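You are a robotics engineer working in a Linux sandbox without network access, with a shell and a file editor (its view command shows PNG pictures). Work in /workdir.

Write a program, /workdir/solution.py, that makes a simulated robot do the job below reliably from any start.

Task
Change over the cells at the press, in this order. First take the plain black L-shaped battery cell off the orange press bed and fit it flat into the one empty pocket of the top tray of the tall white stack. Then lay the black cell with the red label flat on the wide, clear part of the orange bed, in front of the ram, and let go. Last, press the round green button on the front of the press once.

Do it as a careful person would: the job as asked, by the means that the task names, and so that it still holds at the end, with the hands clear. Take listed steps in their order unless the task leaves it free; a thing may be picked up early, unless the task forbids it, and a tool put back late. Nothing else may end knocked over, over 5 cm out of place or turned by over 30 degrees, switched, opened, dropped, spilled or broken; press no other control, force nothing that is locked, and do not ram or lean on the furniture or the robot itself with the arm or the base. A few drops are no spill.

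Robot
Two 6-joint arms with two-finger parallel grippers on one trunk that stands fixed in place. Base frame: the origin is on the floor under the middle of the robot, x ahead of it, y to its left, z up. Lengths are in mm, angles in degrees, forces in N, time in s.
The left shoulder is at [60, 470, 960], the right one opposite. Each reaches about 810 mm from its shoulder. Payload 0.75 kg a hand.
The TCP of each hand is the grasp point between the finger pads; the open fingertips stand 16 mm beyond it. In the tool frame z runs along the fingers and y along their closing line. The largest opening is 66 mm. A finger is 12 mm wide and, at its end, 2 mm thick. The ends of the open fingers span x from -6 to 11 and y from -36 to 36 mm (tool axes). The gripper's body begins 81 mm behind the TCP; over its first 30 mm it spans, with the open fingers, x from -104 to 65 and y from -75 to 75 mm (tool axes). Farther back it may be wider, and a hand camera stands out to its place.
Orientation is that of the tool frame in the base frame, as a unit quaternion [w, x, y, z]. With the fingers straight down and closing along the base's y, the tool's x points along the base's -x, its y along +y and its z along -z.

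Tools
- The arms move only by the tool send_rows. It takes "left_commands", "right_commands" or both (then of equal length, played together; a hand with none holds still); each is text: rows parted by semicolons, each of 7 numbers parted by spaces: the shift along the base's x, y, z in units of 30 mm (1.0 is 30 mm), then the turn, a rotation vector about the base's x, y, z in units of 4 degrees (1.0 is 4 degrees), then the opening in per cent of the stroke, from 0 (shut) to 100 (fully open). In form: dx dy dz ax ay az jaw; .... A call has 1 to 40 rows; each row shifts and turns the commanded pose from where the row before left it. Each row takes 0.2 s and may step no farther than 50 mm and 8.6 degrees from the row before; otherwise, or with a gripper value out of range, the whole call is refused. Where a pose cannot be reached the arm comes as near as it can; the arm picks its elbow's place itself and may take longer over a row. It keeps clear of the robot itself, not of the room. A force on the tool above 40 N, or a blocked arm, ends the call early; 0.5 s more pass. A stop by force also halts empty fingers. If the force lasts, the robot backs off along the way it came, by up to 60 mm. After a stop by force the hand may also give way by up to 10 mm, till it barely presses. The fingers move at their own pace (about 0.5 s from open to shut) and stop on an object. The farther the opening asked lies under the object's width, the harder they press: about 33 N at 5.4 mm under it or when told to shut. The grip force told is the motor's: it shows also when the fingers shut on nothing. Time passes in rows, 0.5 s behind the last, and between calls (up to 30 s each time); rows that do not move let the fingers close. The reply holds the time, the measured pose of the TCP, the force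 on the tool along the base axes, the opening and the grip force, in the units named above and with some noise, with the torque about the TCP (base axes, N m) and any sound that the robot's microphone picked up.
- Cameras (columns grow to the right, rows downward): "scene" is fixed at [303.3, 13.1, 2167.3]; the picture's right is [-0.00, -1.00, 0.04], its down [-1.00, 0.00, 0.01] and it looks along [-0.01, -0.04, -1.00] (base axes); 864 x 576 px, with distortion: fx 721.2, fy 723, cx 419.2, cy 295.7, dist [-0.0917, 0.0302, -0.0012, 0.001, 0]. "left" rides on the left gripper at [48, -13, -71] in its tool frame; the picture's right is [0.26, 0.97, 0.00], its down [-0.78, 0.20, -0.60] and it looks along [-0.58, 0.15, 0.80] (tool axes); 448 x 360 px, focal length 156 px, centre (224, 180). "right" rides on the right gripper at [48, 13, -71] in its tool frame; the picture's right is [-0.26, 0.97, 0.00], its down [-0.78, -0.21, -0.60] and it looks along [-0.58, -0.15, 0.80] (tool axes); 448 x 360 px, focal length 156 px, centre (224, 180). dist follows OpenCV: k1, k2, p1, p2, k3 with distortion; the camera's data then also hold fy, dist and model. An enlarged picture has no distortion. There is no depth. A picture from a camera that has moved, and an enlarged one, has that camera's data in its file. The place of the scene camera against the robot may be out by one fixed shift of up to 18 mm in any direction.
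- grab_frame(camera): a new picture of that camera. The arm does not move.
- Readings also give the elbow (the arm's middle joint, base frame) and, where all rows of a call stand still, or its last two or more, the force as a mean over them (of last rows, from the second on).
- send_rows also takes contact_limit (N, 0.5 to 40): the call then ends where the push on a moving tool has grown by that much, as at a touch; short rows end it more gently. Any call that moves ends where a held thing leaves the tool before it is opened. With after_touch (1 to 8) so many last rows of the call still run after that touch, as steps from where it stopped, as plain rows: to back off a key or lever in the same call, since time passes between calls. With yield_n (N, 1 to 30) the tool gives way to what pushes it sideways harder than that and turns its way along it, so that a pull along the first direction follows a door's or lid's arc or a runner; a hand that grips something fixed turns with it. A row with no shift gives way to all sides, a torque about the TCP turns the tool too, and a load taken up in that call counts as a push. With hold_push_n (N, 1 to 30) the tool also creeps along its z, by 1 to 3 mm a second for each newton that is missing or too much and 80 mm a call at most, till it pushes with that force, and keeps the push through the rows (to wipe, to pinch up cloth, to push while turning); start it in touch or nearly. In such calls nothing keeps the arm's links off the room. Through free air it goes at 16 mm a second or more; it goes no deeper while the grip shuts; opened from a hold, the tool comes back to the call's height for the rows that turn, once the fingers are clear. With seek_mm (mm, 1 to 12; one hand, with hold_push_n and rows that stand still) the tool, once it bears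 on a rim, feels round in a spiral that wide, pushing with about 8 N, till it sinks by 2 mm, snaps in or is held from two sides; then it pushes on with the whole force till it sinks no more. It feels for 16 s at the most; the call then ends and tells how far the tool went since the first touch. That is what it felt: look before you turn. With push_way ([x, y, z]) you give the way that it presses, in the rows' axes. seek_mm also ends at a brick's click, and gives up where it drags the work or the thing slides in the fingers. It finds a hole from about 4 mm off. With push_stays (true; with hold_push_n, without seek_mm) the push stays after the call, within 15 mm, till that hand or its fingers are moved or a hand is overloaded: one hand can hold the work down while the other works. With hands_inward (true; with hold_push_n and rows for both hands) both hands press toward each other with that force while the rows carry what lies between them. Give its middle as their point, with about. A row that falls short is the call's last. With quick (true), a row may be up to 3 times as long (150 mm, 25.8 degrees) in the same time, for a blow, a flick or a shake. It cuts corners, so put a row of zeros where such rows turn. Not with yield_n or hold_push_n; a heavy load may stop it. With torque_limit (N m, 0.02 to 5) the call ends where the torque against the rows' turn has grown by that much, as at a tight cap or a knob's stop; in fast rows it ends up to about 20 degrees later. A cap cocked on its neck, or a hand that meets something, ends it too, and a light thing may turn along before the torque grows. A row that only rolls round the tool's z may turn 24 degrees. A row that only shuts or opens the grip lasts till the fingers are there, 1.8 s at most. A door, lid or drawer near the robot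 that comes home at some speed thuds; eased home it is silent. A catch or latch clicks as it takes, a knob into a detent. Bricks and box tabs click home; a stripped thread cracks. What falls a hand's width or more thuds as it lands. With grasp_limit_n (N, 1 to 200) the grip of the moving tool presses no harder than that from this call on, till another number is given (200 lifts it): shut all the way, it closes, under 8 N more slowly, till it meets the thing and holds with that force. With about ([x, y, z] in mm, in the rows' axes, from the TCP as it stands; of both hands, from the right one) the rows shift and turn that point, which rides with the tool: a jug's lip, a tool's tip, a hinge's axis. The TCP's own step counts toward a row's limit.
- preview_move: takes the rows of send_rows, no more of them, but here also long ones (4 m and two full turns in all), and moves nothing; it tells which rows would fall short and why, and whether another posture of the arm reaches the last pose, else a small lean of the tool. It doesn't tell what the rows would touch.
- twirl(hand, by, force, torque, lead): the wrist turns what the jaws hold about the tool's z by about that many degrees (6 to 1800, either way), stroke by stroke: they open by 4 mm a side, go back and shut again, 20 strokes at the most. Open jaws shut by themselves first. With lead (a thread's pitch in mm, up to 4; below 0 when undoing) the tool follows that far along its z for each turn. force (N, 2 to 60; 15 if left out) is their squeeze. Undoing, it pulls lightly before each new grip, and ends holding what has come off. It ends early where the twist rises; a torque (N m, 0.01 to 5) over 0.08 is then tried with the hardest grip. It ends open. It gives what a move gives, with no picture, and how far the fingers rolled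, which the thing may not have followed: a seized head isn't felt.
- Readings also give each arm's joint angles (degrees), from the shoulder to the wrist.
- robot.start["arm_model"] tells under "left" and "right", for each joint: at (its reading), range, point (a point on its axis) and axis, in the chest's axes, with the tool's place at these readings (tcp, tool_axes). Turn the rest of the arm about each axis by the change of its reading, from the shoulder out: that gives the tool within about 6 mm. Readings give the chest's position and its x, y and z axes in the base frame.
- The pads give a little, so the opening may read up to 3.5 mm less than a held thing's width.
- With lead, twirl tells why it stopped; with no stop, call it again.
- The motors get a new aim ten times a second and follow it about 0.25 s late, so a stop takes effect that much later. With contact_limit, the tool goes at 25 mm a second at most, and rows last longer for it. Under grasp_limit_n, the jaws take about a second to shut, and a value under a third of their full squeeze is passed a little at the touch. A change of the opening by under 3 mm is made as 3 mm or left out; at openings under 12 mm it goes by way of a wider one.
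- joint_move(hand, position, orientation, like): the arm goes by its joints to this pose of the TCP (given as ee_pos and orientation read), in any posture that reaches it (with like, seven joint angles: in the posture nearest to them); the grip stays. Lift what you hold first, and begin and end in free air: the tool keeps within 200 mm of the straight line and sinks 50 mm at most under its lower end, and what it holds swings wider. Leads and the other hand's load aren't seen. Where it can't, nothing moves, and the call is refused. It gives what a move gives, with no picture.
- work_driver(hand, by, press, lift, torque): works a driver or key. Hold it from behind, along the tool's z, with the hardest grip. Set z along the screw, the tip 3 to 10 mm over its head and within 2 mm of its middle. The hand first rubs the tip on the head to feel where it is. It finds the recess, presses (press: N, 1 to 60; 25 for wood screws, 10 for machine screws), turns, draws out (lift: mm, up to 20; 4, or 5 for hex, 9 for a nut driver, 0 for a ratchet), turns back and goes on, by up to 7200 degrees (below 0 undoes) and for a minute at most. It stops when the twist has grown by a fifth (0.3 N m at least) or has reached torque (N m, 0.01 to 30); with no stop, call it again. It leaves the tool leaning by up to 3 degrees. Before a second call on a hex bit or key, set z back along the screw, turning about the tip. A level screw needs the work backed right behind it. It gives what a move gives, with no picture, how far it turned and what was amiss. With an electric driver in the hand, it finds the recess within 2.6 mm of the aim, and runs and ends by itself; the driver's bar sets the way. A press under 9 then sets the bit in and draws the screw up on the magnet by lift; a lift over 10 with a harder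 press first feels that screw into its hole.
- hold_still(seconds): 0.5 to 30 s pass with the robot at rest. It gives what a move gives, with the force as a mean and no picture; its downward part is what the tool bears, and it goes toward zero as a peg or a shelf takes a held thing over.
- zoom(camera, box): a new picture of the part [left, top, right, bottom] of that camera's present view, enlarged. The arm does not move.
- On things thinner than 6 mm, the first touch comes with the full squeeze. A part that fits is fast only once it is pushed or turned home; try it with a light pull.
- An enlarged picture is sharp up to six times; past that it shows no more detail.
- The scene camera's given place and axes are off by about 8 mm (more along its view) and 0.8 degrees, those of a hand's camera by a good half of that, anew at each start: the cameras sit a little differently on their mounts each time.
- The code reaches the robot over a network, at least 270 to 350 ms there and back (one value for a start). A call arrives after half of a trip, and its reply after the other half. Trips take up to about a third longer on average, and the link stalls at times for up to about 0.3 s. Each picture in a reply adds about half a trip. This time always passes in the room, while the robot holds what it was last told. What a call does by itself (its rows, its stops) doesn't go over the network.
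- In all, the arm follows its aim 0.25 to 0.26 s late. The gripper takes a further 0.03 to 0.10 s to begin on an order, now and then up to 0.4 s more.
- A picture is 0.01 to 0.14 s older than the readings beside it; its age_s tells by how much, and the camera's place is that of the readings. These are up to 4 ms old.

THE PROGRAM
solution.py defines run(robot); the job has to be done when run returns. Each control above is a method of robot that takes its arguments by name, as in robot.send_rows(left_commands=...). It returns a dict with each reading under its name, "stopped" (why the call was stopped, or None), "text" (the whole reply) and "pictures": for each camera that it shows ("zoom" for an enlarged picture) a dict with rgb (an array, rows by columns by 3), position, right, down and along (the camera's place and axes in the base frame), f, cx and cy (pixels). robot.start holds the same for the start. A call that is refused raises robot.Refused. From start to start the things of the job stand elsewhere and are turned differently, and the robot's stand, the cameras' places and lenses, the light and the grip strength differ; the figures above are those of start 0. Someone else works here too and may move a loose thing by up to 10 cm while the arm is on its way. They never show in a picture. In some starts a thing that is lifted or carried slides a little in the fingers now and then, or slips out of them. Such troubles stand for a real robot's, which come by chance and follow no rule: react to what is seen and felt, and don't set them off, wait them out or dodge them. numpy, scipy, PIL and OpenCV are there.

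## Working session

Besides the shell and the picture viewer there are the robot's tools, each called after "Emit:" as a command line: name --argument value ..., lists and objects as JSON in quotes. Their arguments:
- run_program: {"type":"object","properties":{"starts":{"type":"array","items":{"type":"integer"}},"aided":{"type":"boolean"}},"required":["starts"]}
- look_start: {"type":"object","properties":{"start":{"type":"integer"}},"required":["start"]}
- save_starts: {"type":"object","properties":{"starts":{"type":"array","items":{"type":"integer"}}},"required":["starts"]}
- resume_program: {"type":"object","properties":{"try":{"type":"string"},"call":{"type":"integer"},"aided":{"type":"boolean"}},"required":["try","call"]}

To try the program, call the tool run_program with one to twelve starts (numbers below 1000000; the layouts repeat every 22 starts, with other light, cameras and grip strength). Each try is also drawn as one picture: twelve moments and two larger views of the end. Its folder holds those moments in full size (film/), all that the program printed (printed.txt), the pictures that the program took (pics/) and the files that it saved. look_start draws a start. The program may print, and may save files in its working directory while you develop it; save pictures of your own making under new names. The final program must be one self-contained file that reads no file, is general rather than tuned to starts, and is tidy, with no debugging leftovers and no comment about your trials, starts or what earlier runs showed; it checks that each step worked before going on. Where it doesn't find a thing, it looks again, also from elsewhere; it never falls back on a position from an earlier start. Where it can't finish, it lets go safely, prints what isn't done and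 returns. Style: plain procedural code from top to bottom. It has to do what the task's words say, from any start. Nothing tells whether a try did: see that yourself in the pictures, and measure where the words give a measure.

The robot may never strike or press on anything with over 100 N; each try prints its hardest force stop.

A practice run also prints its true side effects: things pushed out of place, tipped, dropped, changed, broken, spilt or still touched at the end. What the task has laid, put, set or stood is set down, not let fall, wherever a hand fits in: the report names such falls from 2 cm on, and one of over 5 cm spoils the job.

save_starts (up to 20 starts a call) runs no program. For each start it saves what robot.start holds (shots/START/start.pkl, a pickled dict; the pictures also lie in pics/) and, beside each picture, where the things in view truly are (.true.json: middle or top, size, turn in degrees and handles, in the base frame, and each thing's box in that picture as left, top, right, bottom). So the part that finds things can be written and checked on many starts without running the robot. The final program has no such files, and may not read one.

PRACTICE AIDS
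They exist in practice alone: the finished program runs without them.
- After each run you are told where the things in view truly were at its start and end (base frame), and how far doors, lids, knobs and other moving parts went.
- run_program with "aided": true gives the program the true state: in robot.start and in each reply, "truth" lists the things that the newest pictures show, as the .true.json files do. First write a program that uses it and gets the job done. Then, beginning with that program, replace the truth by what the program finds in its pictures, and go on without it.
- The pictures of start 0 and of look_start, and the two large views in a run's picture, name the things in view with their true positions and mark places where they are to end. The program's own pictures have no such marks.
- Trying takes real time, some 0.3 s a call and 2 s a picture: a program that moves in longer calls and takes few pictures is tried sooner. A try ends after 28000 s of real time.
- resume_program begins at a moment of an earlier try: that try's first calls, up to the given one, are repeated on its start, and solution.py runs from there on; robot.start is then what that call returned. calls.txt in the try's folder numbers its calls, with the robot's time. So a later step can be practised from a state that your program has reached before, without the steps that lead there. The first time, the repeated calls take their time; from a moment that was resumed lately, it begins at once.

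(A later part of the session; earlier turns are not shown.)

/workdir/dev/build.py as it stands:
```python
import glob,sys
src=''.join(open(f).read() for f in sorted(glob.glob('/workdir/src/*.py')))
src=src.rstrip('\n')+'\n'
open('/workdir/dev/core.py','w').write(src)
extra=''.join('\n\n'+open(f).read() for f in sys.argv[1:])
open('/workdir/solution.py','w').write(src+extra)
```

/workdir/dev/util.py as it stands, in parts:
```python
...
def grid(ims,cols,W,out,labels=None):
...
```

Emit:
run_program --starts '[37,38,39,40,41,42,43,46,47,48,49,50]'

```text
start 37: the program ran to its end; ended at 261 s after 109 calls; force stops 0; side effects: none; picture: runs/032_start37/film.png
truly, at the start (base frame, mm): battery cell middle [427.0, 64.0, 877.0], turned -113.0 degrees; top tray middle right pocket top [429.0, 251.0, 860.0], turned -89.0 degrees; red-flagged battery cell middle [390.0, -290.0, 762.0], turned -90.0 degrees; orange press bed top [425.0, 48.0, 875.0], turned -90.0 degrees; green press button middle [368.0, -60.0, 836.0], slid to -0.0 (shut 0.0, open 3.0); battery cell middle [330.0, 249.0, 862.0], turned -89.0 degrees; press power switch middle [348.0, -70.0, 789.0], turned to 22.0 degrees (shut -22.0, open 22.0); cell tabs middle [449.0, 21.0, 878.0], turned to 18.0 degrees (shut 0.0, open 20.0); press ram middle [529.0, 0.0, 931.0], slid to 0.0 (shut 0.0, open 10.0); cell tabs middle [364.0, 343.0, 863.0], turned to 17.4 degrees (shut 0.0, open 20.0); cell tabs middle [427.0, -321.0, 762.0], turned to -0.0 degrees (shut 0.0, open 20.0); cell tray middle [426.0, 313.0, 861.0], turned -89.0 degrees; battery cell middle [327.0, 372.0, 862.0], turned -89.0 degrees; cell tray middle [426.0, 313.0, 852.0], turned -89.0 degrees; cell tray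 middle [426.0, 313.0, 842.0], turned -89.0 degrees; battery cell middle [528.0, 253.0, 862.0], turned -89.0 degrees
truly, at the end (base frame, mm): battery cell middle [428.0, 252.0, 862.0], turned -89.0 degrees; top tray middle right pocket top [430.0, 251.0, 860.0], turned -88.0 degrees; red-flagged battery cell middle [425.0, 48.0, 877.0], turned -90.0 degrees; orange press bed top [425.0, 48.0, 875.0], turned -90.0 degrees; battery cell middle [327.0, 372.0, 862.0], turned -88.0 degrees; battery cell middle [426.0, 375.0, 862.0], turned -88.0 degrees; cell tabs middle [365.0, 343.0, 863.0], turned to 17.4 degrees (shut 0.0, open 20.0); cell tabs middle [464.0, 345.0, 863.0], turned to 17.4 degrees (shut 0.0, open 20.0); cell tray middle [427.0, 313.0, 861.0], turned -88.0 degrees; battery cell middle [525.0, 377.0, 862.0], turned -89.0 degrees; cell tray middle [427.0, 313.0, 852.0], turned -89.0 degrees; cell tray middle [426.0, 313.0, 842.0], turned -89.0 degrees; cell tray middle [426.0, 313.0, 833.0], turned -89.0 degrees; cell tray middle [426.0, 313.0, 823.0], turned -89.0 degrees; cell tray middle [426.0, 313.0, 814.0], turned -89.0 degrees; cell tabs middle [563.0, 347.0, 863.0], turned to 17.4 degrees (shut 0.0, open 20.0)
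truly, parts that move: green press button slides from 0 (shut) to 3 (open) mm: -0 at the start, -0 to 2.8 on the way, -0 at the end; press power switch turns from -22 (shut) to 22 (open) degrees: 22 at the start, 22 to 22 on the way, 22 at the end; cell tabs turns from 0 (shut) to 20 (open) degrees: 18 at the start, 18 to 18 on the way, 18 at the end; press ram slides from 0 (shut) to 10 (open) mm: 0 at the start, 0 to 0 on the way, 0 at the end; cell tabs turns from 0 (shut) to 20 (open) degrees: 17.4 at the start, 17.4 to 17.4 on the way, 17.4 at the end; cell tabs turns from 0 (shut) to 20 (open) degrees: -0 at the start, -0 to -0 on the way, -0 at the end; cell tabs turns from 0 (shut) to 20 (open) degrees: 17.4 at the start, 17.4 to 17.4 on the way, 17.4 at the end; cell tabs turns from 0 (shut) to 20 (open) degrees: 12.7 at the start, 12.7 to 12.7 on the way, 12.7 at the end
Done.

start 38: the program ran to its end; ended at 326 s after 141 calls; force stops 0; side effects: none; picture: runs/032_start38/film.png
truly, at the start (base frame, mm): battery cell middle [421.0, 62.0, 877.0], turned -7.0 degrees; top tray middle right pocket top [429.0, 251.0, 860.0], turned -89.0 degrees; red-flagged battery cell middle [390.0, -290.0, 762.0], turned -90.0 degrees; orange press bed top [425.0, 48.0, 875.0], turned -90.0 degrees; green press button middle [368.0, -60.0, 836.0], slid to -0.0 (shut 0.0, open 3.0); cell tabs middle [456.0, 95.0, 878.0], turned to 18.0 degrees (shut 0.0, open 20.0); cell tabs middle [368.0, 219.0, 863.0], turned to 12.7 degrees (shut 0.0, open 20.0); battery cell middle [330.0, 249.0, 862.0], turned -89.0 degrees; counter reset button middle [371.0, -8.0, 836.0], slid to -0.0 (shut 0.0, open 2.0); press ram middle [529.0, 0.0, 931.0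], slid to 0.0 (shut 0.0, open 10.0); press power switch middle [348.0, -70.0, 789.0], turned to 22.0 degrees (shut -22.0, open 22.0); cell tray middle [426.0, 313.0, 861.0], turned -89.0 degrees; battery cell middle [528.0, 253.0, 862.0], turned -89.0 degrees; cell tabs middle [364.0, 343.0, 863.0], turned to 17.4 degrees (shut 0.0, open 20.0); cell tray middle [426.0, 313.0, 852.0], turned -89.0 degrees; cell tray middle [426.0, 313.0, 842.0], turned -89.0 degrees
truly, at the end (base frame, mm): battery cell middle [430.0, 250.0, 862.0], turned -88.0 degrees; top tray middle right pocket top [429.0, 251.0, 860.0], turned -89.0 degrees; red-flagged battery cell middle [426.0, 47.0, 877.0], turned -90.0 degrees; orange press bed top [425.0, 48.0, 875.0], turned -90.0 degrees; green press button middle [368.0, -60.0, 836.0], slid to -0.0 (shut 0.0, open 3.0); battery cell middle [327.0, 372.0, 862.0], turned -89.0 degrees; battery cell middle [426.0, 375.0, 862.0], turned -88.0 degrees; cell tabs middle [365.0, 343.0, 863.0], turned to 17.4 degrees (shut 0.0, open 20.0); cell tabs middle [464.0, 345.0, 863.0], turned to 17.4 degrees (shut 0.0, open 20.0); digital caliper middle [393.0, -390.0, 763.0], turned -167.0 degrees; cell tray middle [427.0, 313.0, 861.0], turned -89.0 degrees; battery cell middle [525.0, 377.0, 862.0], turned -89.0 degrees; cell tray middle [426.0, 313.0, 852.0], turned -89.0 degrees; caliper thumb wheel middle [439.0, -384.0, 766.0], turned to 38.2 degrees (shut 0.0, open 360.0); cell tray middle [426.0, 313.0, 842.0], turned -89.0 degrees; cell tray middle [426.0, 313.0, 833.0], turned -89.0 degrees
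truly, parts that move: green press button slides from 0 (shut) to 3 (open) mm: -0 at the start, -0 to 3 on the way, -0 at the end; cell tabs turns from 0 (shut) to 20 (open) degrees: 18 at the start, 18 to 18 on the way, 18 at the end; cell tabs turns from 0 (shut) to 20 (open) degrees: 12.7 at the start, 12.7 to 12.7 on the way, 12.7 at the end; counter reset button slides from 0 (shut) to 2 (open) mm: -0 at the start, -0 to -0 on the way, -0 at the end; press ram slides from 0 (shut) to 10 (open) mm: 0 at the start, 0 to 0 on the way, 0 at the end; press power switch turns from -22 (shut) to 22 (open) degrees: 22 at the start, 22 to 22 on the way, 22 at the end; cell tabs turns from 0 (shut) to 20 (open) degrees: 17.4 at the start, 17.4 to 17.4 on the way, 17.4 at the end; cell tabs turns from 0 (shut) to 20 (open) degrees: 17.4 at the start, 17.4 to 17.4 on the way, 17.4 at the end
Done.

start 39: the program ran to its end; ended at 176 s after 64 calls; force stops 0; side effects: none; picture: runs/032_start39/film.png
truly, at the start (base frame, mm): battery cell middle [440.0, 56.0, 877.0], turned -153.0 degrees; top tray middle right pocket top [429.0, 251.0, 860.0], turned -89.0 degrees; red-flagged battery cell middle [390.0, -290.0, 762.0], turned -90.0 degrees; orange press bed top [425.0, 48.0, 875.0], turned -90.0 degrees; green press button middle [368.0, -60.0, 836.0], slid to -0.0 (shut 0.0, open 3.0); cell tabs middle [368.0, 219.0, 863.0], turned to 12.7 degrees (shut 0.0, open 20.0); battery cell middle [330.0, 249.0, 862.0], turned -89.0 degrees; cell tabs middle [429.0, 9.0, 878.0], turned to 18.0 degrees (shut 0.0, open 20.0); press ram middle [529.0, 0.0, 931.0], slid to 0.0 (shut 0.0, open 10.0); cell tray middle [426.0, 313.0, 861.0],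 turned -89.0 degrees; cell tabs middle [364.0, 343.0, 863.0], turned to 17.4 degrees (shut 0.0, open 20.0); cell tray middle [426.0, 313.0, 852.0], turned -89.0 degrees; battery cell middle [527.0, 253.0, 862.0], turned -89.0 degrees; cell tray middle [426.0, 313.0, 842.0], turned -89.0 degrees; cell tray middle [426.0, 313.0, 833.0], turned -89.0 degrees; battery cell middle [327.0, 373.0, 862.0], turned -88.0 degrees
truly, at the end (base frame, mm): battery cell middle [447.0, 171.0, 790.0], turned -175.0 degrees; top tray middle right pocket top [428.0, 251.0, 860.0], turned -89.0 degrees; red-flagged battery cell middle [390.0, -290.0, 762.0], turned -90.0 degrees; orange press bed top [425.0, 48.0, 875.0], turned -90.0 degrees; green press button middle [368.0, -60.0, 836.0], slid to -0.0 (shut 0.0, open 3.0); battery cell middle [524.0, 377.0, 862.0], turned -89.0 degrees; digital caliper middle [393.0, -389.0, 763.0], turned -167.0 degrees; cell tabs middle [562.0, 347.0, 863.0], turned to 16.3 degrees (shut 0.0, open 20.0); caliper thumb wheel middle [439.0, -384.0, 766.0], turned to 38.2 degrees (shut 0.0, open 360.0); cell tabs middle [463.0, 345.0, 863.0], turned to 16.3 degrees (shut 0.0, open 20.0); battery cell middle [425.0, 375.0, 862.0], turned -88.0 degrees; caliper slider middle [484.0, -386.0, 769.0], slid to 4.0 (shut 0.0, open 190.0); 4 mm hex key middle [488.0, -697.0, 762.0], turned -90.0 degrees; cell tray middle [426.0, 313.0, 861.0], turned -89.0 degrees; cell tabs middle [427.0, -321.0, 762.0], turned to -0.0 degrees (shut 0.0, open 20.0); cell tabs middle [364.0, 343.0, 863.0], turned to 16.3 degrees (shut 0.0, open 20.0)
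truly, parts that move: green press button slides from 0 (shut) to 3 (open) mm: -0 at the start, -0 to -0 on the way, -0 at the end; cell tabs turns from 0 (shut) to 20 (open) degrees: 12.7 at the start, 11.8 to 12.7 on the way, 11.8 at the end; cell tabs turns from 0 (shut) to 20 (open) degrees: 18 at the start, 18 to 18 on the way, 18 at the end; press ram slides from 0 (shut) to 10 (open) mm: 0 at the start, 0 to 0 on the way, 0 at the end; cell tabs turns from 0 (shut) to 20 (open) degrees: 17.4 at the start, 16.4 to 17.4 on the way, 16.4 at the end; press power switch turns from -22 (shut) to 22 (open) degrees: 22 at the start, 22 to 22 on the way, 22 at the end; cell tabs turns from 0 (shut) to 20 (open) degrees: 17.4 at the start, 16.9 to 17.4 on the way, 16.9 at the end; cell tabs turns from 0 (shut) to 20 (open) degrees: 17.4 at the start, 16.3 to 17.4 on the way, 16.3 at the end
Not done: all three steps, as the plain cell could not be brought into its pocket.

start 40: the program ran to its end; ended at 208 s after 82 calls; force stops 0; side effects: none; picture: runs/032_start40/film.png
truly, at the start (base frame, mm): battery cell middle [410.0, 39.0, 877.0], turned -115.0 degrees; top tray middle right pocket top [429.0, 251.0, 860.0], turned -89.0 degrees; red-flagged battery cell middle [390.0, -290.0, 762.0], turned -90.0 degrees; orange press bed top [425.0, 48.0, 875.0], turned -90.0 degrees; green press button middle [368.0, -60.0, 836.0], slid to -0.0 (shut 0.0, open 3.0); cell tabs middle [431.0, -5.0, 878.0], turned to 18.0 degrees (shut 0.0, open 20.0); press ram middle [529.0, 0.0, 931.0], slid to 0.0 (shut 0.0, open 10.0); press power switch middle [348.0, -70.0, 789.0], turned to 22.0 degrees (shut -22.0, open 22.0); cell tabs middle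 [368.0, 219.0, 863.0], turned to 12.7 degrees (shut 0.0, open 20.0); battery cell middle [330.0, 249.0, 862.0], turned -89.0 degrees; cell tabs middle [427.0, -321.0, 762.0], turned to -0.0 degrees (shut 0.0, open 20.0); cell tabs middle [364.0, 343.0, 863.0], turned to 17.4 degrees (shut 0.0, open 20.0); cell tray middle [426.0, 313.0, 861.0], turned -89.0 degrees; cell tray middle [426.0, 313.0, 852.0], turned -89.0 degrees; battery cell middle [327.0, 372.0, 862.0], turned -89.0 degrees; battery cell middle [528.0, 253.0, 862.0], turned -89.0 degrees
truly, at the end (base frame, mm): battery cell middle [428.0, 251.0, 862.0], turned -89.0 degrees; top tray middle right pocket top [430.0, 251.0, 860.0], turned -89.0 degrees; red-flagged battery cell middle [426.0, 47.0, 877.0], turned -90.0 degrees; orange press bed top [425.0, 48.0, 875.0], turned -90.0 degrees; green press button middle [368.0, -60.0, 836.0], slid to -0.0 (shut 0.0, open 3.0); battery cell middle [328.0, 372.0, 862.0], turned -89.0 degrees; battery cell middle [426.0, 375.0, 862.0], turned -88.0 degrees; cell tabs middle [365.0, 343.0, 863.0], turned to 17.4 degrees (shut 0.0, open 20.0); cell tabs middle [464.0, 345.0, 863.0], turned to 17.4 degrees (shut 0.0, open 20.0); battery cell middle [525.0, 377.0, 862.0], turned -89.0 degrees; cell tray middle [428.0, 313.0, 861.0], turned -89.0 degrees; cell tray middle [428.0, 312.0, 852.0], turned -88.0 degrees; cell tray middle [426.0, 313.0, 842.0], turned -88.0 degrees; digital caliper middle [393.0, -390.0, 763.0], turned -167.0 degrees; cell tray middle [426.0, 313.0, 833.0], turned -89.0 degrees; cell tray middle [426.0, 313.0, 823.0], turned -89.0 degrees
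truly, parts that move: green press button slides from 0 (shut) to 3 (open) mm: -0 at the start, -0 to 3 on the way, -0 at the end; cell tabs turns from 0 (shut) to 20 (open) degrees: 18 at the start, 18 to 18 on the way, 18 at the end; press ram slides from 0 (shut) to 10 (open) mm: 0 at the start, 0 to 0 on the way, 0 at the end; press power switch turns from -22 (shut) to 22 (open) degrees: 22 at the start, 22 to 22 on the way, 22 at the end; cell tabs turns from 0 (shut) to 20 (open) degrees: 12.7 at the start, 12.7 to 12.7 on the way, 12.7 at the end; cell tabs turns from 0 (shut) to 20 (open) degrees: -0 at the start, -0 to -0 on the way, -0 at the end; cell tabs turns from 0 (shut) to 20 (open) degrees: 17.4 at the start, 17.4 to 17.4 on the way, 17.4 at the end; cell tabs turns from 0 (shut) to 20 (open) degrees: 17.4 at the start, 17.4 to 17.4 on the way, 17.4 at the end
Done.

start 41: the program ran to its end; ended at 214 s after 82 calls; force stops 0; side effects: none; picture: runs/032_start41/film.png
truly, at the start (base frame, mm): battery cell middle [425.0, 41.0, 877.0], turned -146.0 degrees; red-flagged battery cell middle [390.0, -290.0, 762.0], turned -90.0 degrees; orange press bed top [425.0, 48.0, 875.0], turned -90.0 degrees; green press button middle [368.0, -60.0, 836.0], slid to -0.0 (shut 0.0, open 3.0); cell tabs middle [368.0, 219.0, 863.0], turned to 12.7 degrees (shut 0.0, open 20.0); battery cell middle [330.0, 249.0, 862.0], turned -89.0 degrees; cell tabs middle [420.0, -7.0, 878.0], turned to 18.0 degrees (shut 0.0, open 20.0); press ram middle [529.0, 0.0, 931.0], slid to 0.0 (shut 0.0, open 10.0); press power switch middle [348.0, -70.0, 789.0], turned to 22.0 degrees (shut -22.0, open 22.0); cell tray middle [426.0, 313.0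, 861.0], turned -89.0 degrees; cell tabs middle [364.0, 343.0, 863.0], turned to 17.4 degrees (shut 0.0, open 20.0); battery cell middle [528.0, 253.0, 862.0], turned -89.0 degrees; cell tray middle [426.0, 313.0, 852.0], turned -89.0 degrees; cell tray middle [426.0, 313.0, 842.0], turned -89.0 degrees; cell tray middle [426.0, 313.0, 833.0], turned -89.0 degrees; battery cell middle [327.0, 372.0, 862.0], turned -89.0 degrees
truly, at the end (base frame, mm): battery cell middle [429.0, 251.0, 862.0], turned -88.0 degrees; top tray middle right pocket top [431.0, 251.0, 860.0], turned -88.0 degrees; red-flagged battery cell middle [425.0, 45.0, 877.0], turned -90.0 degrees; orange press bed top [425.0, 48.0, 875.0], turned -90.0 degrees; green press button middle [368.0, -60.0, 836.0], slid to -0.0 (shut 0.0, open 3.0); battery cell middle [327.0, 372.0, 862.0], turned -88.0 degrees; battery cell middle [426.0, 375.0, 862.0], turned -88.0 degrees; cell tabs middle [365.0, 343.0, 863.0], turned to 17.4 degrees (shut 0.0, open 20.0); cell tabs middle [464.0, 345.0, 863.0], turned to 17.4 degrees (shut 0.0, open 20.0); cell tray middle [428.0, 313.0, 861.0], turned -88.0 degrees; battery cell middle [526.0, 377.0, 862.0], turned -89.0 degrees; cell tray middle [428.0, 313.0, 852.0], turned -88.0 degrees; cell tray middle [427.0, 313.0, 842.0], turned -88.0 degrees; cell tray middle [426.0, 313.0, 833.0], turned -89.0 degrees; cell tray middle [426.0, 313.0, 823.0], turned -89.0 degrees; cell tray middle [426.0, 313.0, 814.0], turned -89.0 degrees
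truly, parts that move: green press button slides from 0 (shut) to 3 (open) mm: -0 at the start, -0 to 3 on the way, -0 at the end; cell tabs turns from 0 (shut) to 20 (open) degrees: 12.7 at the start, 12.7 to 12.7 on the way, 12.7 at the end; cell tabs turns from 0 (shut) to 20 (open) degrees: 18 at the start, 18 to 18 on the way, 18 at the end; press ram slides from 0 (shut) to 10 (open) mm: 0 at the start, 0 to 0 on the way, 0 at the end; press power switch turns from -22 (shut) to 22 (open) degrees: 22 at the start, 22 to 22 on the way, 22 at the end; cell tabs turns from 0 (shut) to 20 (open) degrees: 17.4 at the start, 17.4 to 17.4 on the way, 17.4 at the end; cell tabs turns from 0 (shut) to 20 (open) degrees: 17.4 at the start, 17.4 to 17.4 on the way, 17.4 at the end; cell tabs turns from 0 (shut) to 20 (open) degrees: 16.5 at the start, 16.5 to 16.5 on the way, 16.5 at the end
Done.

start 42: the program ran to its end; ended at 218 s after 84 calls; force stops 0; side effects: none; picture: runs/032_start42/film.png
truly, at the start (base frame, mm): battery cell middle [417.0, 61.0, 877.0], turned 35.0 degrees; top tray middle right pocket top [429.0, 251.0, 860.0], turned -89.0 degrees; red-flagged battery cell middle [390.0, -290.0, 762.0], turned -90.0 degrees; orange press bed top [425.0, 48.0, 875.0], turned -90.0 degrees; green press button middle [368.0, -60.0, 836.0], slid to -0.0 (shut 0.0, open 3.0); cell tabs middle [421.0, 109.0, 878.0], turned to 18.0 degrees (shut 0.0, open 20.0); cell tabs middle [368.0, 219.0, 863.0], turned to 12.7 degrees (shut 0.0, open 20.0); battery cell middle [330.0, 249.0, 862.0], turned -89.0 degrees; press ram middle [529.0, 0.0, 931.0], slid to 0.0 (shut 0.0, open 10.0); cell tray middle [426.0, 313.0, 861.0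], turned -89.0 degrees; cell tabs middle [364.0, 343.0, 863.0], turned to 17.4 degrees (shut 0.0, open 20.0); press power switch middle [348.0, -70.0, 789.0], turned to 22.0 degrees (shut -22.0, open 22.0); cell tray middle [426.0, 313.0, 852.0], turned -89.0 degrees; cell tray middle [426.0, 313.0, 842.0], turned -89.0 degrees; battery cell middle [528.0, 253.0, 862.0], turned -89.0 degrees; battery cell middle [327.0, 372.0, 862.0], turned -89.0 degrees
truly, at the end (base frame, mm): battery cell middle [429.0, 249.0, 862.0], turned -88.0 degrees; top tray middle right pocket top [429.0, 250.0, 860.0], turned -89.0 degrees; red-flagged battery cell middle [426.0, 48.0, 877.0], turned -91.0 degrees; orange press bed top [425.0, 48.0, 875.0], turned -90.0 degrees; green press button middle [368.0, -60.0, 836.0], slid to -0.0 (shut 0.0, open 3.0); battery cell middle [326.0, 372.0, 862.0], turned -88.0 degrees; battery cell middle [425.0, 374.0, 862.0], turned -88.0 degrees; cell tabs middle [364.0, 342.0, 863.0], turned to 17.4 degrees (shut 0.0, open 20.0); cell tabs middle [463.0, 345.0, 863.0], turned to 17.3 degrees (shut 0.0, open 20.0); battery cell middle [524.0, 377.0, 862.0], turned -89.0 degrees; digital caliper middle [393.0, -390.0, 763.0], turned -167.0 degrees; cell tray middle [426.0, 312.0, 861.0], turned -89.0 degrees; cell tray middle [426.0, 312.0, 852.0], turned -89.0 degrees; caliper thumb wheel middle [439.0, -384.0, 766.0], turned to 38.2 degrees (shut 0.0, open 360.0); cell tray middle [426.0, 313.0, 842.0], turned -89.0 degrees; cell tray middle [426.0, 312.0, 833.0], turned -89.0 degrees
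truly, parts that move: green press button slides from 0 (shut) to 3 (open) mm: -0 at the start, -0 to 3 on the way, -0 at the end; cell tabs turns from 0 (shut) to 20 (open) degrees: 18 at the start, 18 to 18 on the way, 18 at the end; cell tabs turns from 0 (shut) to 20 (open) degrees: 12.7 at the start, 12.7 to 12.7 on the way, 12.7 at the end; press ram slides from 0 (shut) to 10 (open) mm: 0 at the start, 0 to 0 on the way, 0 at the end; cell tabs turns from 0 (shut) to 20 (open) degrees: 17.4 at the start, 17.4 to 17.4 on the way, 17.4 at the end; press power switch turns from -22 (shut) to 22 (open) degrees: 22 at the start, 22 to 22 on the way, 22 at the end; cell tabs turns from 0 (shut) to 20 (open) degrees: 17.4 at the start, 17.4 to 17.4 on the way, 17.4 at the end; cell tabs turns from 0 (shut) to 20 (open) degrees: 16.5 at the start, 16.5 to 16.5 on the way, 16.5 at the end
Done.

start 43: the program ran to its end; ended at 124 s after 43 calls; force stops 0; side effects: none; picture: runs/032_start43/film.png
truly, at the start (base frame, mm): battery cell middle [431.0, 41.0, 877.0], turned -159.0 degrees; top tray middle right pocket top [429.0, 251.0, 860.0], turned -89.0 degrees; red-flagged battery cell middle [390.0, -290.0, 762.0], turned -90.0 degrees; orange press bed top [425.0, 48.0, 875.0], turned -90.0 degrees; green press button middle [368.0, -60.0, 836.0], slid to -0.0 (shut 0.0, open 3.0); cell tabs middle [368.0, 219.0, 863.0], turned to 12.7 degrees (shut 0.0, open 20.0); battery cell middle [330.0, 249.0, 862.0], turned -89.0 degrees; cell tabs middle [416.0, -5.0, 878.0], turned to 18.0 degrees (shut 0.0, open 20.0); cell tabs middle [364.0, 343.0, 863.0], turned to 17.4 degrees (shut 0.0, open 20.0); cell tray middle [426.0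, 313.0, 861.0], turned -89.0 degrees; cell tray middle [426.0, 313.0, 852.0], turned -89.0 degrees; battery cell middle [327.0, 372.0, 862.0], turned -89.0 degrees; cell tray middle [426.0, 313.0, 842.0], turned -89.0 degrees; press ram middle [529.0, 0.0, 931.0], slid to 0.0 (shut 0.0, open 10.0); battery cell middle [528.0, 253.0, 862.0], turned -89.0 degrees; cell tray middle [426.0, 313.0, 833.0], turned -89.0 degrees
truly, at the end (base frame, mm): battery cell middle [497.0, 156.0, 780.0], turned -14.0 degrees; top tray middle right pocket top [429.0, 251.0, 860.0], turned -89.0 degrees; red-flagged battery cell middle [390.0, -290.0, 762.0], turned -90.0 degrees; orange press bed top [425.0, 48.0, 875.0], turned -90.0 degrees; green press button middle [368.0, -60.0, 836.0], slid to -0.0 (shut 0.0, open 3.0); battery cell middle [327.0, 373.0, 862.0], turned -88.0 degrees; battery cell middle [426.0, 375.0, 862.0], turned -88.0 degrees; cell tabs middle [364.0, 343.0, 863.0], turned to 17.4 degrees (shut 0.0, open 20.0); cell tabs middle [463.0, 345.0, 863.0], turned to 17.4 degrees (shut 0.0, open 20.0); cell tray middle [426.0, 313.0, 861.0], turned -89.0 degrees; battery cell middle [525.0, 377.0, 862.0], turned -89.0 degrees; cell tray middle [426.0, 313.0, 852.0], turned -89.0 degrees; cell tray middle [426.0, 313.0, 842.0], turned -89.0 degrees; cell tray middle [426.0, 313.0, 833.0], turned -89.0 degrees; cell tray middle [426.0, 313.0, 823.0], turned -89.0 degrees; digital caliper middle [393.0, -390.0, 763.0], turned -167.0 degrees
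truly, parts that move: green press button slides from 0 (shut) to 3 (open) mm: -0 at the start, -0 to -0 on the way, -0 at the end; cell tabs turns from 0 (shut) to 20 (open) degrees: 12.7 at the start, 12.7 to 12.7 on the way, 12.7 at the end; cell tabs turns from 0 (shut) to 20 (open) degrees: 18 at the start, 18 to 18 on the way, 18 at the end; cell tabs turns from 0 (shut) to 20 (open) degrees: 17.4 at the start, 17.4 to 17.4 on the way, 17.4 at the end; press ram slides from 0 (shut) to 10 (open) mm: 0 at the start, 0 to 0 on the way, 0 at the end; press power switch turns from -22 (shut) to 22 (open) degrees: 22 at the start, 22 to 22 on the way, 22 at the end; cell tabs turns from 0 (shut) to 20 (open) degrees: 17.4 at the start, 17.4 to 17.4 on the way, 17.4 at the end; cell tabs turns from 0 (shut) to 20 (open) degrees: 16.5 at the start, 16.5 to 16.5 on the way, 16.5 at the end
Not done: all three steps, as the plain cell could not be brought into its pocket.

start 46: the program ran to its end; ended at 212 s after 81 calls; force stops 0; side effects: none; picture: runs/032_start46/film.png
truly, at the start (base frame, mm): battery cell middle [411.0, 37.0, 877.0], turned 0.0 degrees; top tray middle right pocket top [429.0, 251.0, 860.0], turned -89.0 degrees; red-flagged battery cell middle [390.0, -290.0, 762.0], turned -90.0 degrees; orange press bed top [425.0, 48.0, 875.0], turned -90.0 degrees; green press button middle [368.0, -60.0, 836.0], slid to -0.0 (shut 0.0, open 3.0); cell tabs middle [368.0, 219.0, 863.0], turned to 12.7 degrees (shut 0.0, open 20.0); battery cell middle [330.0, 249.0, 862.0], turned -89.0 degrees; cell tabs middle [442.0, 74.0, 878.0], turned to 18.0 degrees (shut 0.0, open 20.0); cell tabs middle [364.0, 343.0, 863.0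], turned to 17.4 degrees (shut 0.0, open 20.0); cell tray middle [426.0, 313.0, 861.0], turned -89.0 degrees; cell tray middle [426.0, 313.0, 852.0], turned -89.0 degrees; battery cell middle [327.0, 373.0, 862.0], turned -88.0 degrees; cell tray middle [426.0, 313.0, 842.0], turned -89.0 degrees; press ram middle [529.0, 0.0, 931.0], slid to 0.0 (shut 0.0, open 10.0); cell tray middle [426.0, 313.0, 833.0], turned -89.0 degrees; battery cell middle [527.0, 253.0, 862.0], turned -89.0 degrees
truly, at the end (base frame, mm): battery cell middle [429.0, 251.0, 862.0], turned -89.0 degrees; top tray middle right pocket top [430.0, 251.0, 860.0], turned -89.0 degrees; red-flagged battery cell middle [426.0, 46.0, 877.0], turned -90.0 degrees; orange press bed top [425.0, 48.0, 875.0], turned -90.0 degrees; green press button middle [368.0, -60.0, 836.0], slid to -0.0 (shut 0.0, open 3.0); battery cell middle [327.0, 373.0, 862.0], turned -89.0 degrees; battery cell middle [426.0, 375.0, 862.0], turned -89.0 degrees; cell tabs middle [365.0, 343.0, 863.0], turned to 17.4 degrees (shut 0.0, open 20.0); cell tabs middle [464.0, 345.0, 863.0], turned to 17.4 degrees (shut 0.0, open 20.0); cell tray middle [428.0, 313.0, 861.0], turned -89.0 degrees; cell tray middle [428.0, 313.0, 852.0], turned -88.0 degrees; battery cell middle [526.0, 377.0, 862.0], turned -89.0 degrees; cell tray middle [427.0, 313.0, 842.0], turned -88.0 degrees; cell tray middle [426.0, 313.0, 833.0], turned -89.0 degrees; cell tray middle [426.0, 313.0, 823.0], turned -89.0 degrees; cell tray middle [426.0, 313.0, 814.0], turned -89.0 degrees
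truly, parts that move: green press button slides from 0 (shut) to 3 (open) mm: -0 at the start, -0 to 3 on the way, -0 at the end; cell tabs turns from 0 (shut) to 20 (open) degrees: 12.7 at the start, 12.7 to 12.7 on the way, 12.7 at the end; cell tabs turns from 0 (shut) to 20 (open) degrees: 18 at the start, 18 to 18 on the way, 18 at the end; cell tabs turns from 0 (shut) to 20 (open) degrees: 17.4 at the start, 17.4 to 17.4 on the way, 17.4 at the end; press ram slides from 0 (shut) to 10 (open) mm: 0 at the start, 0 to 0 on the way, 0 at the end; cell tabs turns from 0 (shut) to 20 (open) degrees: 17.4 at the start, 17.4 to 17.4 on the way, 17.4 at the end; press power switch turns from -22 (shut) to 22 (open) degrees: 22 at the start, 22 to 22 on the way, 22 at the end; cell tabs turns from 0 (shut) to 20 (open) degrees: 16.5 at the start, 16.5 to 16.5 on the way, 16.5 at the end
Done.

start 47: the program ran to its end; ended at 219 s after 81 calls; force stops 0; side effects: none; picture: runs/032_start47/film.png
truly, at the start (base frame, mm): battery cell middle [422.0, 44.0, 877.0], turned -15.0 degrees; top tray middle right pocket top [429.0, 251.0, 860.0], turned -89.0 degrees; red-flagged battery cell middle [390.0, -290.0, 762.0], turned -90.0 degrees; orange press bed top [425.0, 48.0, 875.0], turned -90.0 degrees; green press button middle [368.0, -60.0, 836.0], slid to -0.0 (shut 0.0, open 3.0); battery cell middle [330.0, 249.0, 862.0], turned -89.0 degrees; cell tabs middle [368.0, 219.0, 863.0], turned to 12.7 degrees (shut 0.0, open 20.0); press ram middle [529.0, 0.0, 931.0], slid to 0.0 (shut 0.0, open 10.0); press power switch middle [348.0, -70.0, 789.0], turned to 22.0 degrees (shut -22.0, open 22.0); cell tabs middle [461.0, 72.0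, 878.0], turned to 18.0 degrees (shut 0.0, open 20.0); cell tabs middle [427.0, -321.0, 762.0], turned to -0.0 degrees (shut 0.0, open 20.0); caliper thumb wheel middle [439.0, -384.0, 766.0], turned to 38.2 degrees (shut 0.0, open 360.0); digital caliper middle [393.0, -390.0, 763.0], turned -167.0 degrees; cell tabs middle [364.0, 343.0, 863.0], turned to 17.4 degrees (shut 0.0, open 20.0); caliper slider middle [483.0, -386.0, 769.0], slid to 4.0 (shut 0.0, open 190.0); cell tray middle [426.0, 313.0, 861.0], turned -89.0 degrees
truly, at the end (base frame, mm): battery cell middle [429.0, 251.0, 862.0], turned -88.0 degrees; top tray middle right pocket top [428.0, 251.0, 860.0], turned -89.0 degrees; red-flagged battery cell middle [423.0, 48.0, 877.0], turned -90.0 degrees; orange press bed top [425.0, 48.0, 875.0], turned -90.0 degrees; green press button middle [368.0, -60.0, 836.0], slid to -0.0 (shut 0.0, open 3.0); battery cell middle [326.0, 372.0, 862.0], turned -89.0 degrees; battery cell middle [425.0, 375.0, 862.0], turned -88.0 degrees; cell tabs middle [364.0, 342.0, 863.0], turned to 17.4 degrees (shut 0.0, open 20.0); cell tabs middle [463.0, 345.0, 863.0], turned to 17.3 degrees (shut 0.0, open 20.0); battery cell middle [524.0, 377.0, 862.0], turned -89.0 degrees; cell tray middle [425.0, 313.0, 861.0], turned -89.0 degrees; cell tray middle [426.0, 312.0, 852.0], turned -89.0 degrees; digital caliper middle [393.0, -390.0, 763.0], turned -167.0 degrees; cell tray middle [426.0, 313.0, 842.0], turned -89.0 degrees; cell tray middle [426.0, 312.0, 833.0], turned -89.0 degrees; caliper thumb wheel middle [439.0, -384.0, 766.0], turned to 38.2 degrees (shut 0.0, open 360.0)
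truly, parts that move: green press button slides from 0 (shut) to 3 (open) mm: -0 at the start, -0 to 2.9 on the way, -0 at the end; cell tabs turns from 0 (shut) to 20 (open) degrees: 12.7 at the start, 12.7 to 12.7 on the way, 12.7 at the end; press ram slides from 0 (shut) to 10 (open) mm: 0 at the start, 0 to 0 on the way, 0 at the end; press power switch turns from -22 (shut) to 22 (open) degrees: 22 at the start, 22 to 22 on the way, 22 at the end; cell tabs turns from 0 (shut) to 20 (open) degrees: 18 at the start, 18 to 18 on the way, 18 at the end; cell tabs turns from 0 (shut) to 20 (open) degrees: -0 at the start, -0 to -0 on the way, -0 at the end; caliper thumb wheel turns from 0 (shut) to 360 (open) degrees: 38.2 at the start, 38.2 to 38.2 on the way, 38.2 at the end; cell tabs turns from 0 (shut) to 20 (open) degrees: 17.4 at the start, 17.4 to 17.4 on the way, 17.4 at the end
Done.

start 48: the program ran to its end; ended at 214 s after 81 calls; force stops 0; side effects: none; picture: runs/032_start48/film.png
truly, at the start (base frame, mm): battery cell middle [424.0, 65.0, 877.0], turned -49.0 degrees; top tray middle right pocket top [429.0, 251.0, 860.0], turned -89.0 degrees; red-flagged battery cell middle [390.0, -290.0, 762.0], turned -90.0 degrees; orange press bed top [425.0, 48.0, 875.0], turned -90.0 degrees; green press button middle [368.0, -60.0, 836.0], slid to -0.0 (shut 0.0, open 3.0); cell tabs middle [368.0, 219.0, 863.0], turned to 12.7 degrees (shut 0.0, open 20.0); battery cell middle [330.0, 249.0, 862.0], turned -89.0 degrees; cell tabs middle [472.0, 66.0, 878.0], turned to 18.0 degrees (shut 0.0, open 20.0); counter reset button middle [371.0, -8.0, 836.0], slid to -0.0 (shut 0.0, open 2.0); press ram middle [529.0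, 0.0, 931.0], slid to 0.0 (shut 0.0, open 10.0); cell tray middle [426.0, 313.0, 861.0], turned -89.0 degrees; cell tabs middle [364.0, 343.0, 863.0], turned to 17.4 degrees (shut 0.0, open 20.0); cell tray middle [426.0, 313.0, 852.0], turned -89.0 degrees; press power switch middle [348.0, -70.0, 789.0], turned to 22.0 degrees (shut -22.0, open 22.0); battery cell middle [528.0, 253.0, 862.0], turned -89.0 degrees; cell tray middle [426.0, 313.0, 842.0], turned -89.0 degrees
truly, at the end (base frame, mm): battery cell middle [428.0, 251.0, 862.0], turned -89.0 degrees; top tray middle right pocket top [430.0, 251.0, 860.0], turned -89.0 degrees; red-flagged battery cell middle [426.0, 47.0, 877.0], turned -90.0 degrees; orange press bed top [425.0, 48.0, 875.0], turned -90.0 degrees; green press button middle [368.0, -60.0, 836.0], slid to -0.0 (shut 0.0, open 3.0); battery cell middle [327.0, 373.0, 862.0], turned -88.0 degrees; battery cell middle [426.0, 375.0, 862.0], turned -88.0 degrees; cell tabs middle [365.0, 343.0, 863.0], turned to 17.4 degrees (shut 0.0, open 20.0); cell tabs middle [464.0, 345.0, 863.0], turned to 17.4 degrees (shut 0.0, open 20.0); cell tray middle [427.0, 313.0, 861.0], turned -89.0 degrees; battery cell middle [524.0, 377.0, 862.0], turned -89.0 degrees; cell tray middle [428.0, 312.0, 852.0], turned -88.0 degrees; cell tray middle [427.0, 313.0, 842.0], turned -88.0 degrees; cell tray middle [426.0, 313.0, 833.0], turned -89.0 degrees; cell tray middle [426.0, 313.0, 823.0], turned -89.0 degrees; digital caliper middle [393.0, -390.0, 763.0], turned -167.0 degrees
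truly, parts that move: green press button slides from 0 (shut) to 3 (open) mm: -0 at the start, -0 to 3 on the way, -0 at the end; cell tabs turns from 0 (shut) to 20 (open) degrees: 12.7 at the start, 12.7 to 12.7 on the way, 12.7 at the end; cell tabs turns from 0 (shut) to 20 (open) degrees: 18 at the start, 18 to 18 on the way, 18 at the end; counter reset button slides from 0 (shut) to 2 (open) mm: -0 at the start, -0 to -0 on the way, -0 at the end; press ram slides from 0 (shut) to 10 (open) mm: 0 at the start, 0 to 0 on the way, 0 at the end; cell tabs turns from 0 (shut) to 20 (open) degrees: 17.4 at the start, 17.4 to 17.4 on the way, 17.4 at the end; press power switch turns from -22 (shut) to 22 (open) degrees: 22 at the start, 22 to 22 on the way, 22 at the end; cell tabs turns from 0 (shut) to 20 (open) degrees: -0 at the start, -0 to -0 on the way, -0 at the end
Done.

start 49: the program ran to its end; ended at 229 s after 83 calls; force stops 0; side effects: none; picture: runs/032_start49/film.png
truly, at the start (base frame, mm): battery cell middle [431.0, 56.0, 877.0], turned -85.0 degrees; top tray middle right pocket top [429.0, 251.0, 860.0], turned -89.0 degrees; red-flagged battery cell middle [391.0, -263.0, 762.0], turned -179.0 degrees; orange press bed top [425.0, 48.0, 875.0], turned -90.0 degrees; green press button middle [368.0, -60.0, 836.0], slid to -0.0 (shut 0.0, open 3.0); press ram middle [529.0, 0.0, 931.0], slid to 0.0 (shut 0.0, open 10.0); cell tabs middle [471.0, 29.0, 878.0], turned to 18.0 degrees (shut 0.0, open 20.0); press power switch middle [348.0, -70.0, 789.0], turned to 22.0 degrees (shut -22.0, open 22.0); cell tabs middle [368.0, 219.0, 863.0], turned to 12.7 degrees (shut 0.0, open 20.0); battery cell middle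 [330.0, 249.0, 862.0], turned -89.0 degrees; cell tabs middle [364.0, 343.0, 863.0], turned to 17.4 degrees (shut 0.0, open 20.0); cell tabs middle [361.0, -301.0, 762.0], turned to -0.0 degrees (shut 0.0, open 20.0); cell tray middle [426.0, 313.0, 861.0], turned -89.0 degrees; battery cell middle [327.0, 373.0, 862.0], turned -88.0 degrees; cell tray middle [426.0, 313.0, 852.0], turned -89.0 degrees; cell tray middle [426.0, 313.0, 842.0], turned -89.0 degrees
truly, at the end (base frame, mm): battery cell middle [428.0, 252.0, 862.0], turned -89.0 degrees; top tray middle right pocket top [430.0, 251.0, 860.0], turned -89.0 degrees; red-flagged battery cell middle [430.0, 48.0, 877.0], turned -92.0 degrees; orange press bed top [425.0, 48.0, 875.0], turned -90.0 degrees; green press button middle [368.0, -60.0, 836.0], slid to -0.0 (shut 0.0, open 3.0); battery cell middle [327.0, 373.0, 862.0], turned -88.0 degrees; battery cell middle [426.0, 375.0, 862.0], turned -88.0 degrees; cell tabs middle [365.0, 343.0, 863.0], turned to 17.4 degrees (shut 0.0, open 20.0); digital caliper middle [393.0, -389.0, 763.0], turned -167.0 degrees; cell tabs middle [464.0, 345.0, 863.0], turned to 17.4 degrees (shut 0.0, open 20.0); battery cell middle [525.0, 377.0, 862.0], turned -89.0 degrees; caliper thumb wheel middle [439.0, -384.0, 766.0], turned to 38.2 degrees (shut 0.0, open 360.0); cell tray middle [428.0, 313.0, 861.0], turned -89.0 degrees; cell tray middle [428.0, 313.0, 852.0], turned -88.0 degrees; caliper slider middle [484.0, -386.0, 769.0], slid to 4.0 (shut 0.0, open 190.0); cell tray middle [427.0, 313.0, 842.0], turned -88.0 degrees
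truly, parts that move: green press button slides from 0 (shut) to 3 (open) mm: -0 at the start, -0 to 3 on the way, -0 at the end; press ram slides from 0 (shut) to 10 (open) mm: 0 at the start, 0 to 0 on the way, 0 at the end; cell tabs turns from 0 (shut) to 20 (open) degrees: 18 at the start, 18 to 18 on the way, 18 at the end; press power switch turns from -22 (shut) to 22 (open) degrees: 22 at the start, 22 to 22 on the way, 22 at the end; cell tabs turns from 0 (shut) to 20 (open) degrees: 12.7 at the start, 12.7 to 12.7 on the way, 12.7 at the end; cell tabs turns from 0 (shut) to 20 (open) degrees: 17.4 at the start, 17.4 to 17.4 on the way, 17.4 at the end; cell tabs turns from 0 (shut) to 20 (open) degrees: -0 at the start, -0 to -0 on the way, -0 at the end; cell tabs turns from 0 (shut) to 20 (open) degrees: 17.4 at the start, 17.4 to 17.4 on the way, 17.4 at the end
Done.

start 50: the program ran to its end; ended at 255 s after 100 calls; force stops 0; side effects: none; picture: runs/032_start50/film.png
truly, at the start (base frame, mm): battery cell middle [413.0, 42.0, 877.0], turned -116.0 degrees; top tray middle right pocket top [429.0, 251.0, 860.0], turned -89.0 degrees; red-flagged battery cell middle [390.0, -290.0, 762.0], turned -90.0 degrees; orange press bed top [425.0, 48.0, 875.0], turned -90.0 degrees; green press button middle [368.0, -60.0, 836.0], slid to -0.0 (shut 0.0, open 3.0); cell tabs middle [368.0, 219.0, 863.0], turned to 12.7 degrees (shut 0.0, open 20.0); battery cell middle [330.0, 249.0, 862.0], turned -89.0 degrees; cell tabs middle [433.0, -2.0, 878.0], turned to 18.0 degrees (shut 0.0, open 20.0); press ram middle [529.0, 0.0, 931.0], slid to 0.0 (shut 0.0, open 10.0); cell tabs middle [364.0, 343.0, 863.0], turned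 to 17.4 degrees (shut 0.0, open 20.0); cell tray middle [426.0, 313.0, 861.0], turned -89.0 degrees; cell tray middle [426.0, 313.0, 852.0], turned -89.0 degrees; cell tray middle [426.0, 313.0, 842.0], turned -89.0 degrees; battery cell middle [528.0, 253.0, 862.0], turned -89.0 degrees; battery cell middle [327.0, 372.0, 862.0], turned -89.0 degrees; cell tray middle [426.0, 313.0, 833.0], turned -89.0 degrees
truly, at the end (base frame, mm): battery cell middle [428.0, 250.0, 862.0], turned -89.0 degrees; top tray middle right pocket top [430.0, 251.0, 860.0], turned -89.0 degrees; red-flagged battery cell middle [427.0, 47.0, 877.0], turned -90.0 degrees; orange press bed top [425.0, 48.0, 875.0], turned -90.0 degrees; green press button middle [368.0, -60.0, 836.0], slid to -0.0 (shut 0.0, open 3.0); battery cell middle [327.0, 373.0, 862.0], turned -89.0 degrees; battery cell middle [426.0, 375.0, 862.0], turned -89.0 degrees; cell tabs middle [364.0, 343.0, 863.0], turned to 17.4 degrees (shut 0.0, open 20.0); cell tabs middle [463.0, 345.0, 863.0], turned to 17.4 degrees (shut 0.0, open 20.0); cell tray middle [427.0, 313.0, 861.0], turned -89.0 degrees; battery cell middle [525.0, 377.0, 862.0], turned -89.0 degrees; cell tray middle [427.0, 313.0, 852.0], turned -88.0 degrees; cell tray middle [426.0, 313.0, 842.0], turned -89.0 degrees; cell tray middle [426.0, 313.0, 833.0], turned -89.0 degrees; digital caliper middle [393.0, -390.0, 763.0], turned -167.0 degrees; cell tray middle [426.0, 313.0, 823.0], turned -89.0 degrees
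truly, parts that move: green press button slides from 0 (shut) to 3 (open) mm: -0 at the start, -0 to 3 on the way, -0 at the end; cell tabs turns from 0 (shut) to 20 (open) degrees: 12.7 at the start, 12.7 to 12.7 on the way, 12.7 at the end; cell tabs turns from 0 (shut) to 20 (open) degrees: 18 at the start, 18 to 18 on the way, 18 at the end; press ram slides from 0 (shut) to 10 (open) mm: 0 at the start, 0 to 0 on the way, 0 at the end; cell tabs turns from 0 (shut) to 20 (open) degrees: 17.4 at the start, 17.4 to 17.4 on the way, 17.4 at the end; press power switch turns from -22 (shut) to 22 (open) degrees: 22 at the start, 22 to 22 on the way, 22 at the end; cell tabs turns from 0 (shut) to 20 (open) degrees: 17.4 at the start, 17.4 to 17.4 on the way, 17.4 at the end; cell tabs turns from 0 (shut) to 20 (open) degrees: 16.5 at the start, 16.4 to 16.5 on the way, 16.4 at the end
Done.
```

```bash
cd /workdir; for s in 39 43; do echo == $s; awk '{printf "%s:%s:%s ", $1,$2,substr($4,1,1)}' runs/032_start$s/calls.txt; echo; ls runs/032_start$s/film | tr '\n' ' '; ls runs/032_start$s/pics | grep png | tr '\n' ' '; echo; done
```

```text
== 39
1:5.5:s 2:11.4:s 3:11.7:z 4:12.2:z 5:17.5:s 6:17.8:z 7:23.2:s 8:23.5:z 9:29.9:s 10:30.2:z 11:40.1:s 12:40.4:z 13:46.0:s 14:46.3:z 15:48.7:s 16:49.0:z 17:51.2:s 18:51.5:z 19:53.8:s 20:54.1:z 21:56.3:s 22:57.9:s 23:60.2:s 24:63.1:s 25:64.7:s 26:66.9:s 27:68.5:s 28:75.0:s 29:75.3:z 30:77.2:z 31:82.4:s 32:82.8:z 33:88.1:s 34:88.4:z 35:92.0:s 36:92.3:z 37:99.6:s 38:99.9:z 39:107.9:s 40:108.2:z 41:117.9:s 42:119.7:s 43:120.0:z 44:122.0:z 45:127.3:s 46:127.6:z 47:132.9:s 48:133.3:z 49:137.0:s 50:137.3:z 51:147.2:s 52:147.6:z 53:153.9:s 54:154.2:z 55:164.4:s 56:164.7:z 57:166.6:z 58:169.4:s 59:169.7:z 60:171.5:s 61:171.8:z 62:173.7:s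 63:174.0:z 64:175.8:s 
00_0s.png 01_11s.png 02_23s.png 03_40s.png 04_51s.png 05_63s.png 06_82s.png 07_100s.png 08_118s.png 09_137s.png 10_164s.png 11_176s.png 000_left.png 000_right.png 000_scene.png 005_zoom.png 006_zoom.png 009_zoom.png 012_zoom.png 015_zoom.png 018_zoom.png 021_zoom.png 023_zoom.png 026_zoom.png 028_zoom.png 041_zoom.png 042_zoom.png 045_zoom.png 048_zoom.png 050_zoom.png 053_zoom.png 056_zoom.png 060_zoom.png 061_zoom.png 064_zoom.png 066_zoom.png 069_zoom.png 072_zoom.png 074_zoom.png 077_zoom.png 078_zoom.png 080_zoom.png 082_zoom.png 085_zoom.png 
== 43
1:5.5:s 2:10.8:s 3:11.1:z 4:11.9:z 5:17.2:s 6:17.6:z 7:23.0:s 8:23.5:z 9:30.0:s 10:30.3:z 11:40.5:s 12:40.9:z 13:48.0:s 14:48.4:z 15:50.8:s 16:51.1:z 17:53.5:s 18:53.9:z 19:56.2:s 20:56.6:z 21:58.9:s 22:59.2:z 23:61.5:s 24:63.2:s 25:65.4:s 26:68.4:s 27:70.9:s 28:73.2:s 29:75.7:s 30:84.5:s 31:86.7:s 32:87.0:z 33:88.9:z 34:94.0:s 35:94.4:z 36:99.7:s 37:100.0:z 38:103.7:s 39:104.1:z 40:112.7:s 41:113.0:z 42:122.7:s 43:124.3:s 
00_0s.png 01_11s.png 02_17s.png 03_30s.png 04_41s.png 05_53s.png 06_59s.png 07_71s.png 08_85s.png 09_100s.png 10_113s.png 11_124s.png 000_left.png 000_right.png 000_scene.png 005_zoom.png 006_zoom.png 009_zoom.png 012_zoom.png 015_zoom.png 018_zoom.png 021_zoom.png 023_zoom.png 026_zoom.png 028_zoom.png 031_zoom.png 044_zoom.png 045_zoom.png 048_zoom.png 051_zoom.png 053_zoom.png 056_zoom.png 
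```

```bash
cd /workdir; python3 - <<'E'
import sys; sys.path.insert(0,'dev')
from util import *
R=lambda p: cv2.imread(p)[:,:,::-1]
ims=[R('runs/032_start39/pics/028_zoom.png'),R('runs/032_start39/film/05_63s.png'),R('runs/032_start39/pics/050_zoom.png'),R('runs/032_start43/pics/031_zoom.png'),R('runs/032_start43/film/07_71s.png'),R('runs/032_start43/pics/053_zoom.png')]
grid(ims,3,430,'v/a.png',['39 grip','39 63s','39 look','43 grip','43 71s','43 look'])
E
```

```text
(no output)
```

View /workdir/v/a.png

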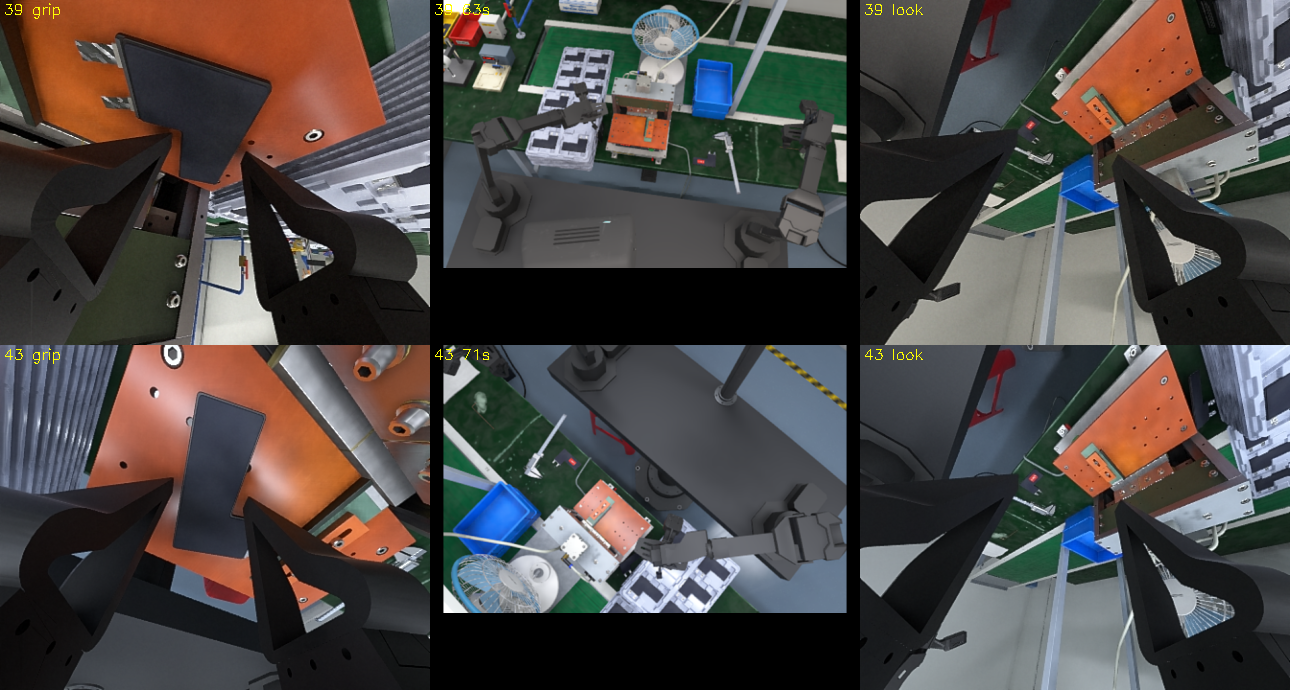

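```bash
cd /workdir; cp solution.py dev/final_032.py; python3 dev/build.py dev/wrap.py
```

```text
(no output)
```

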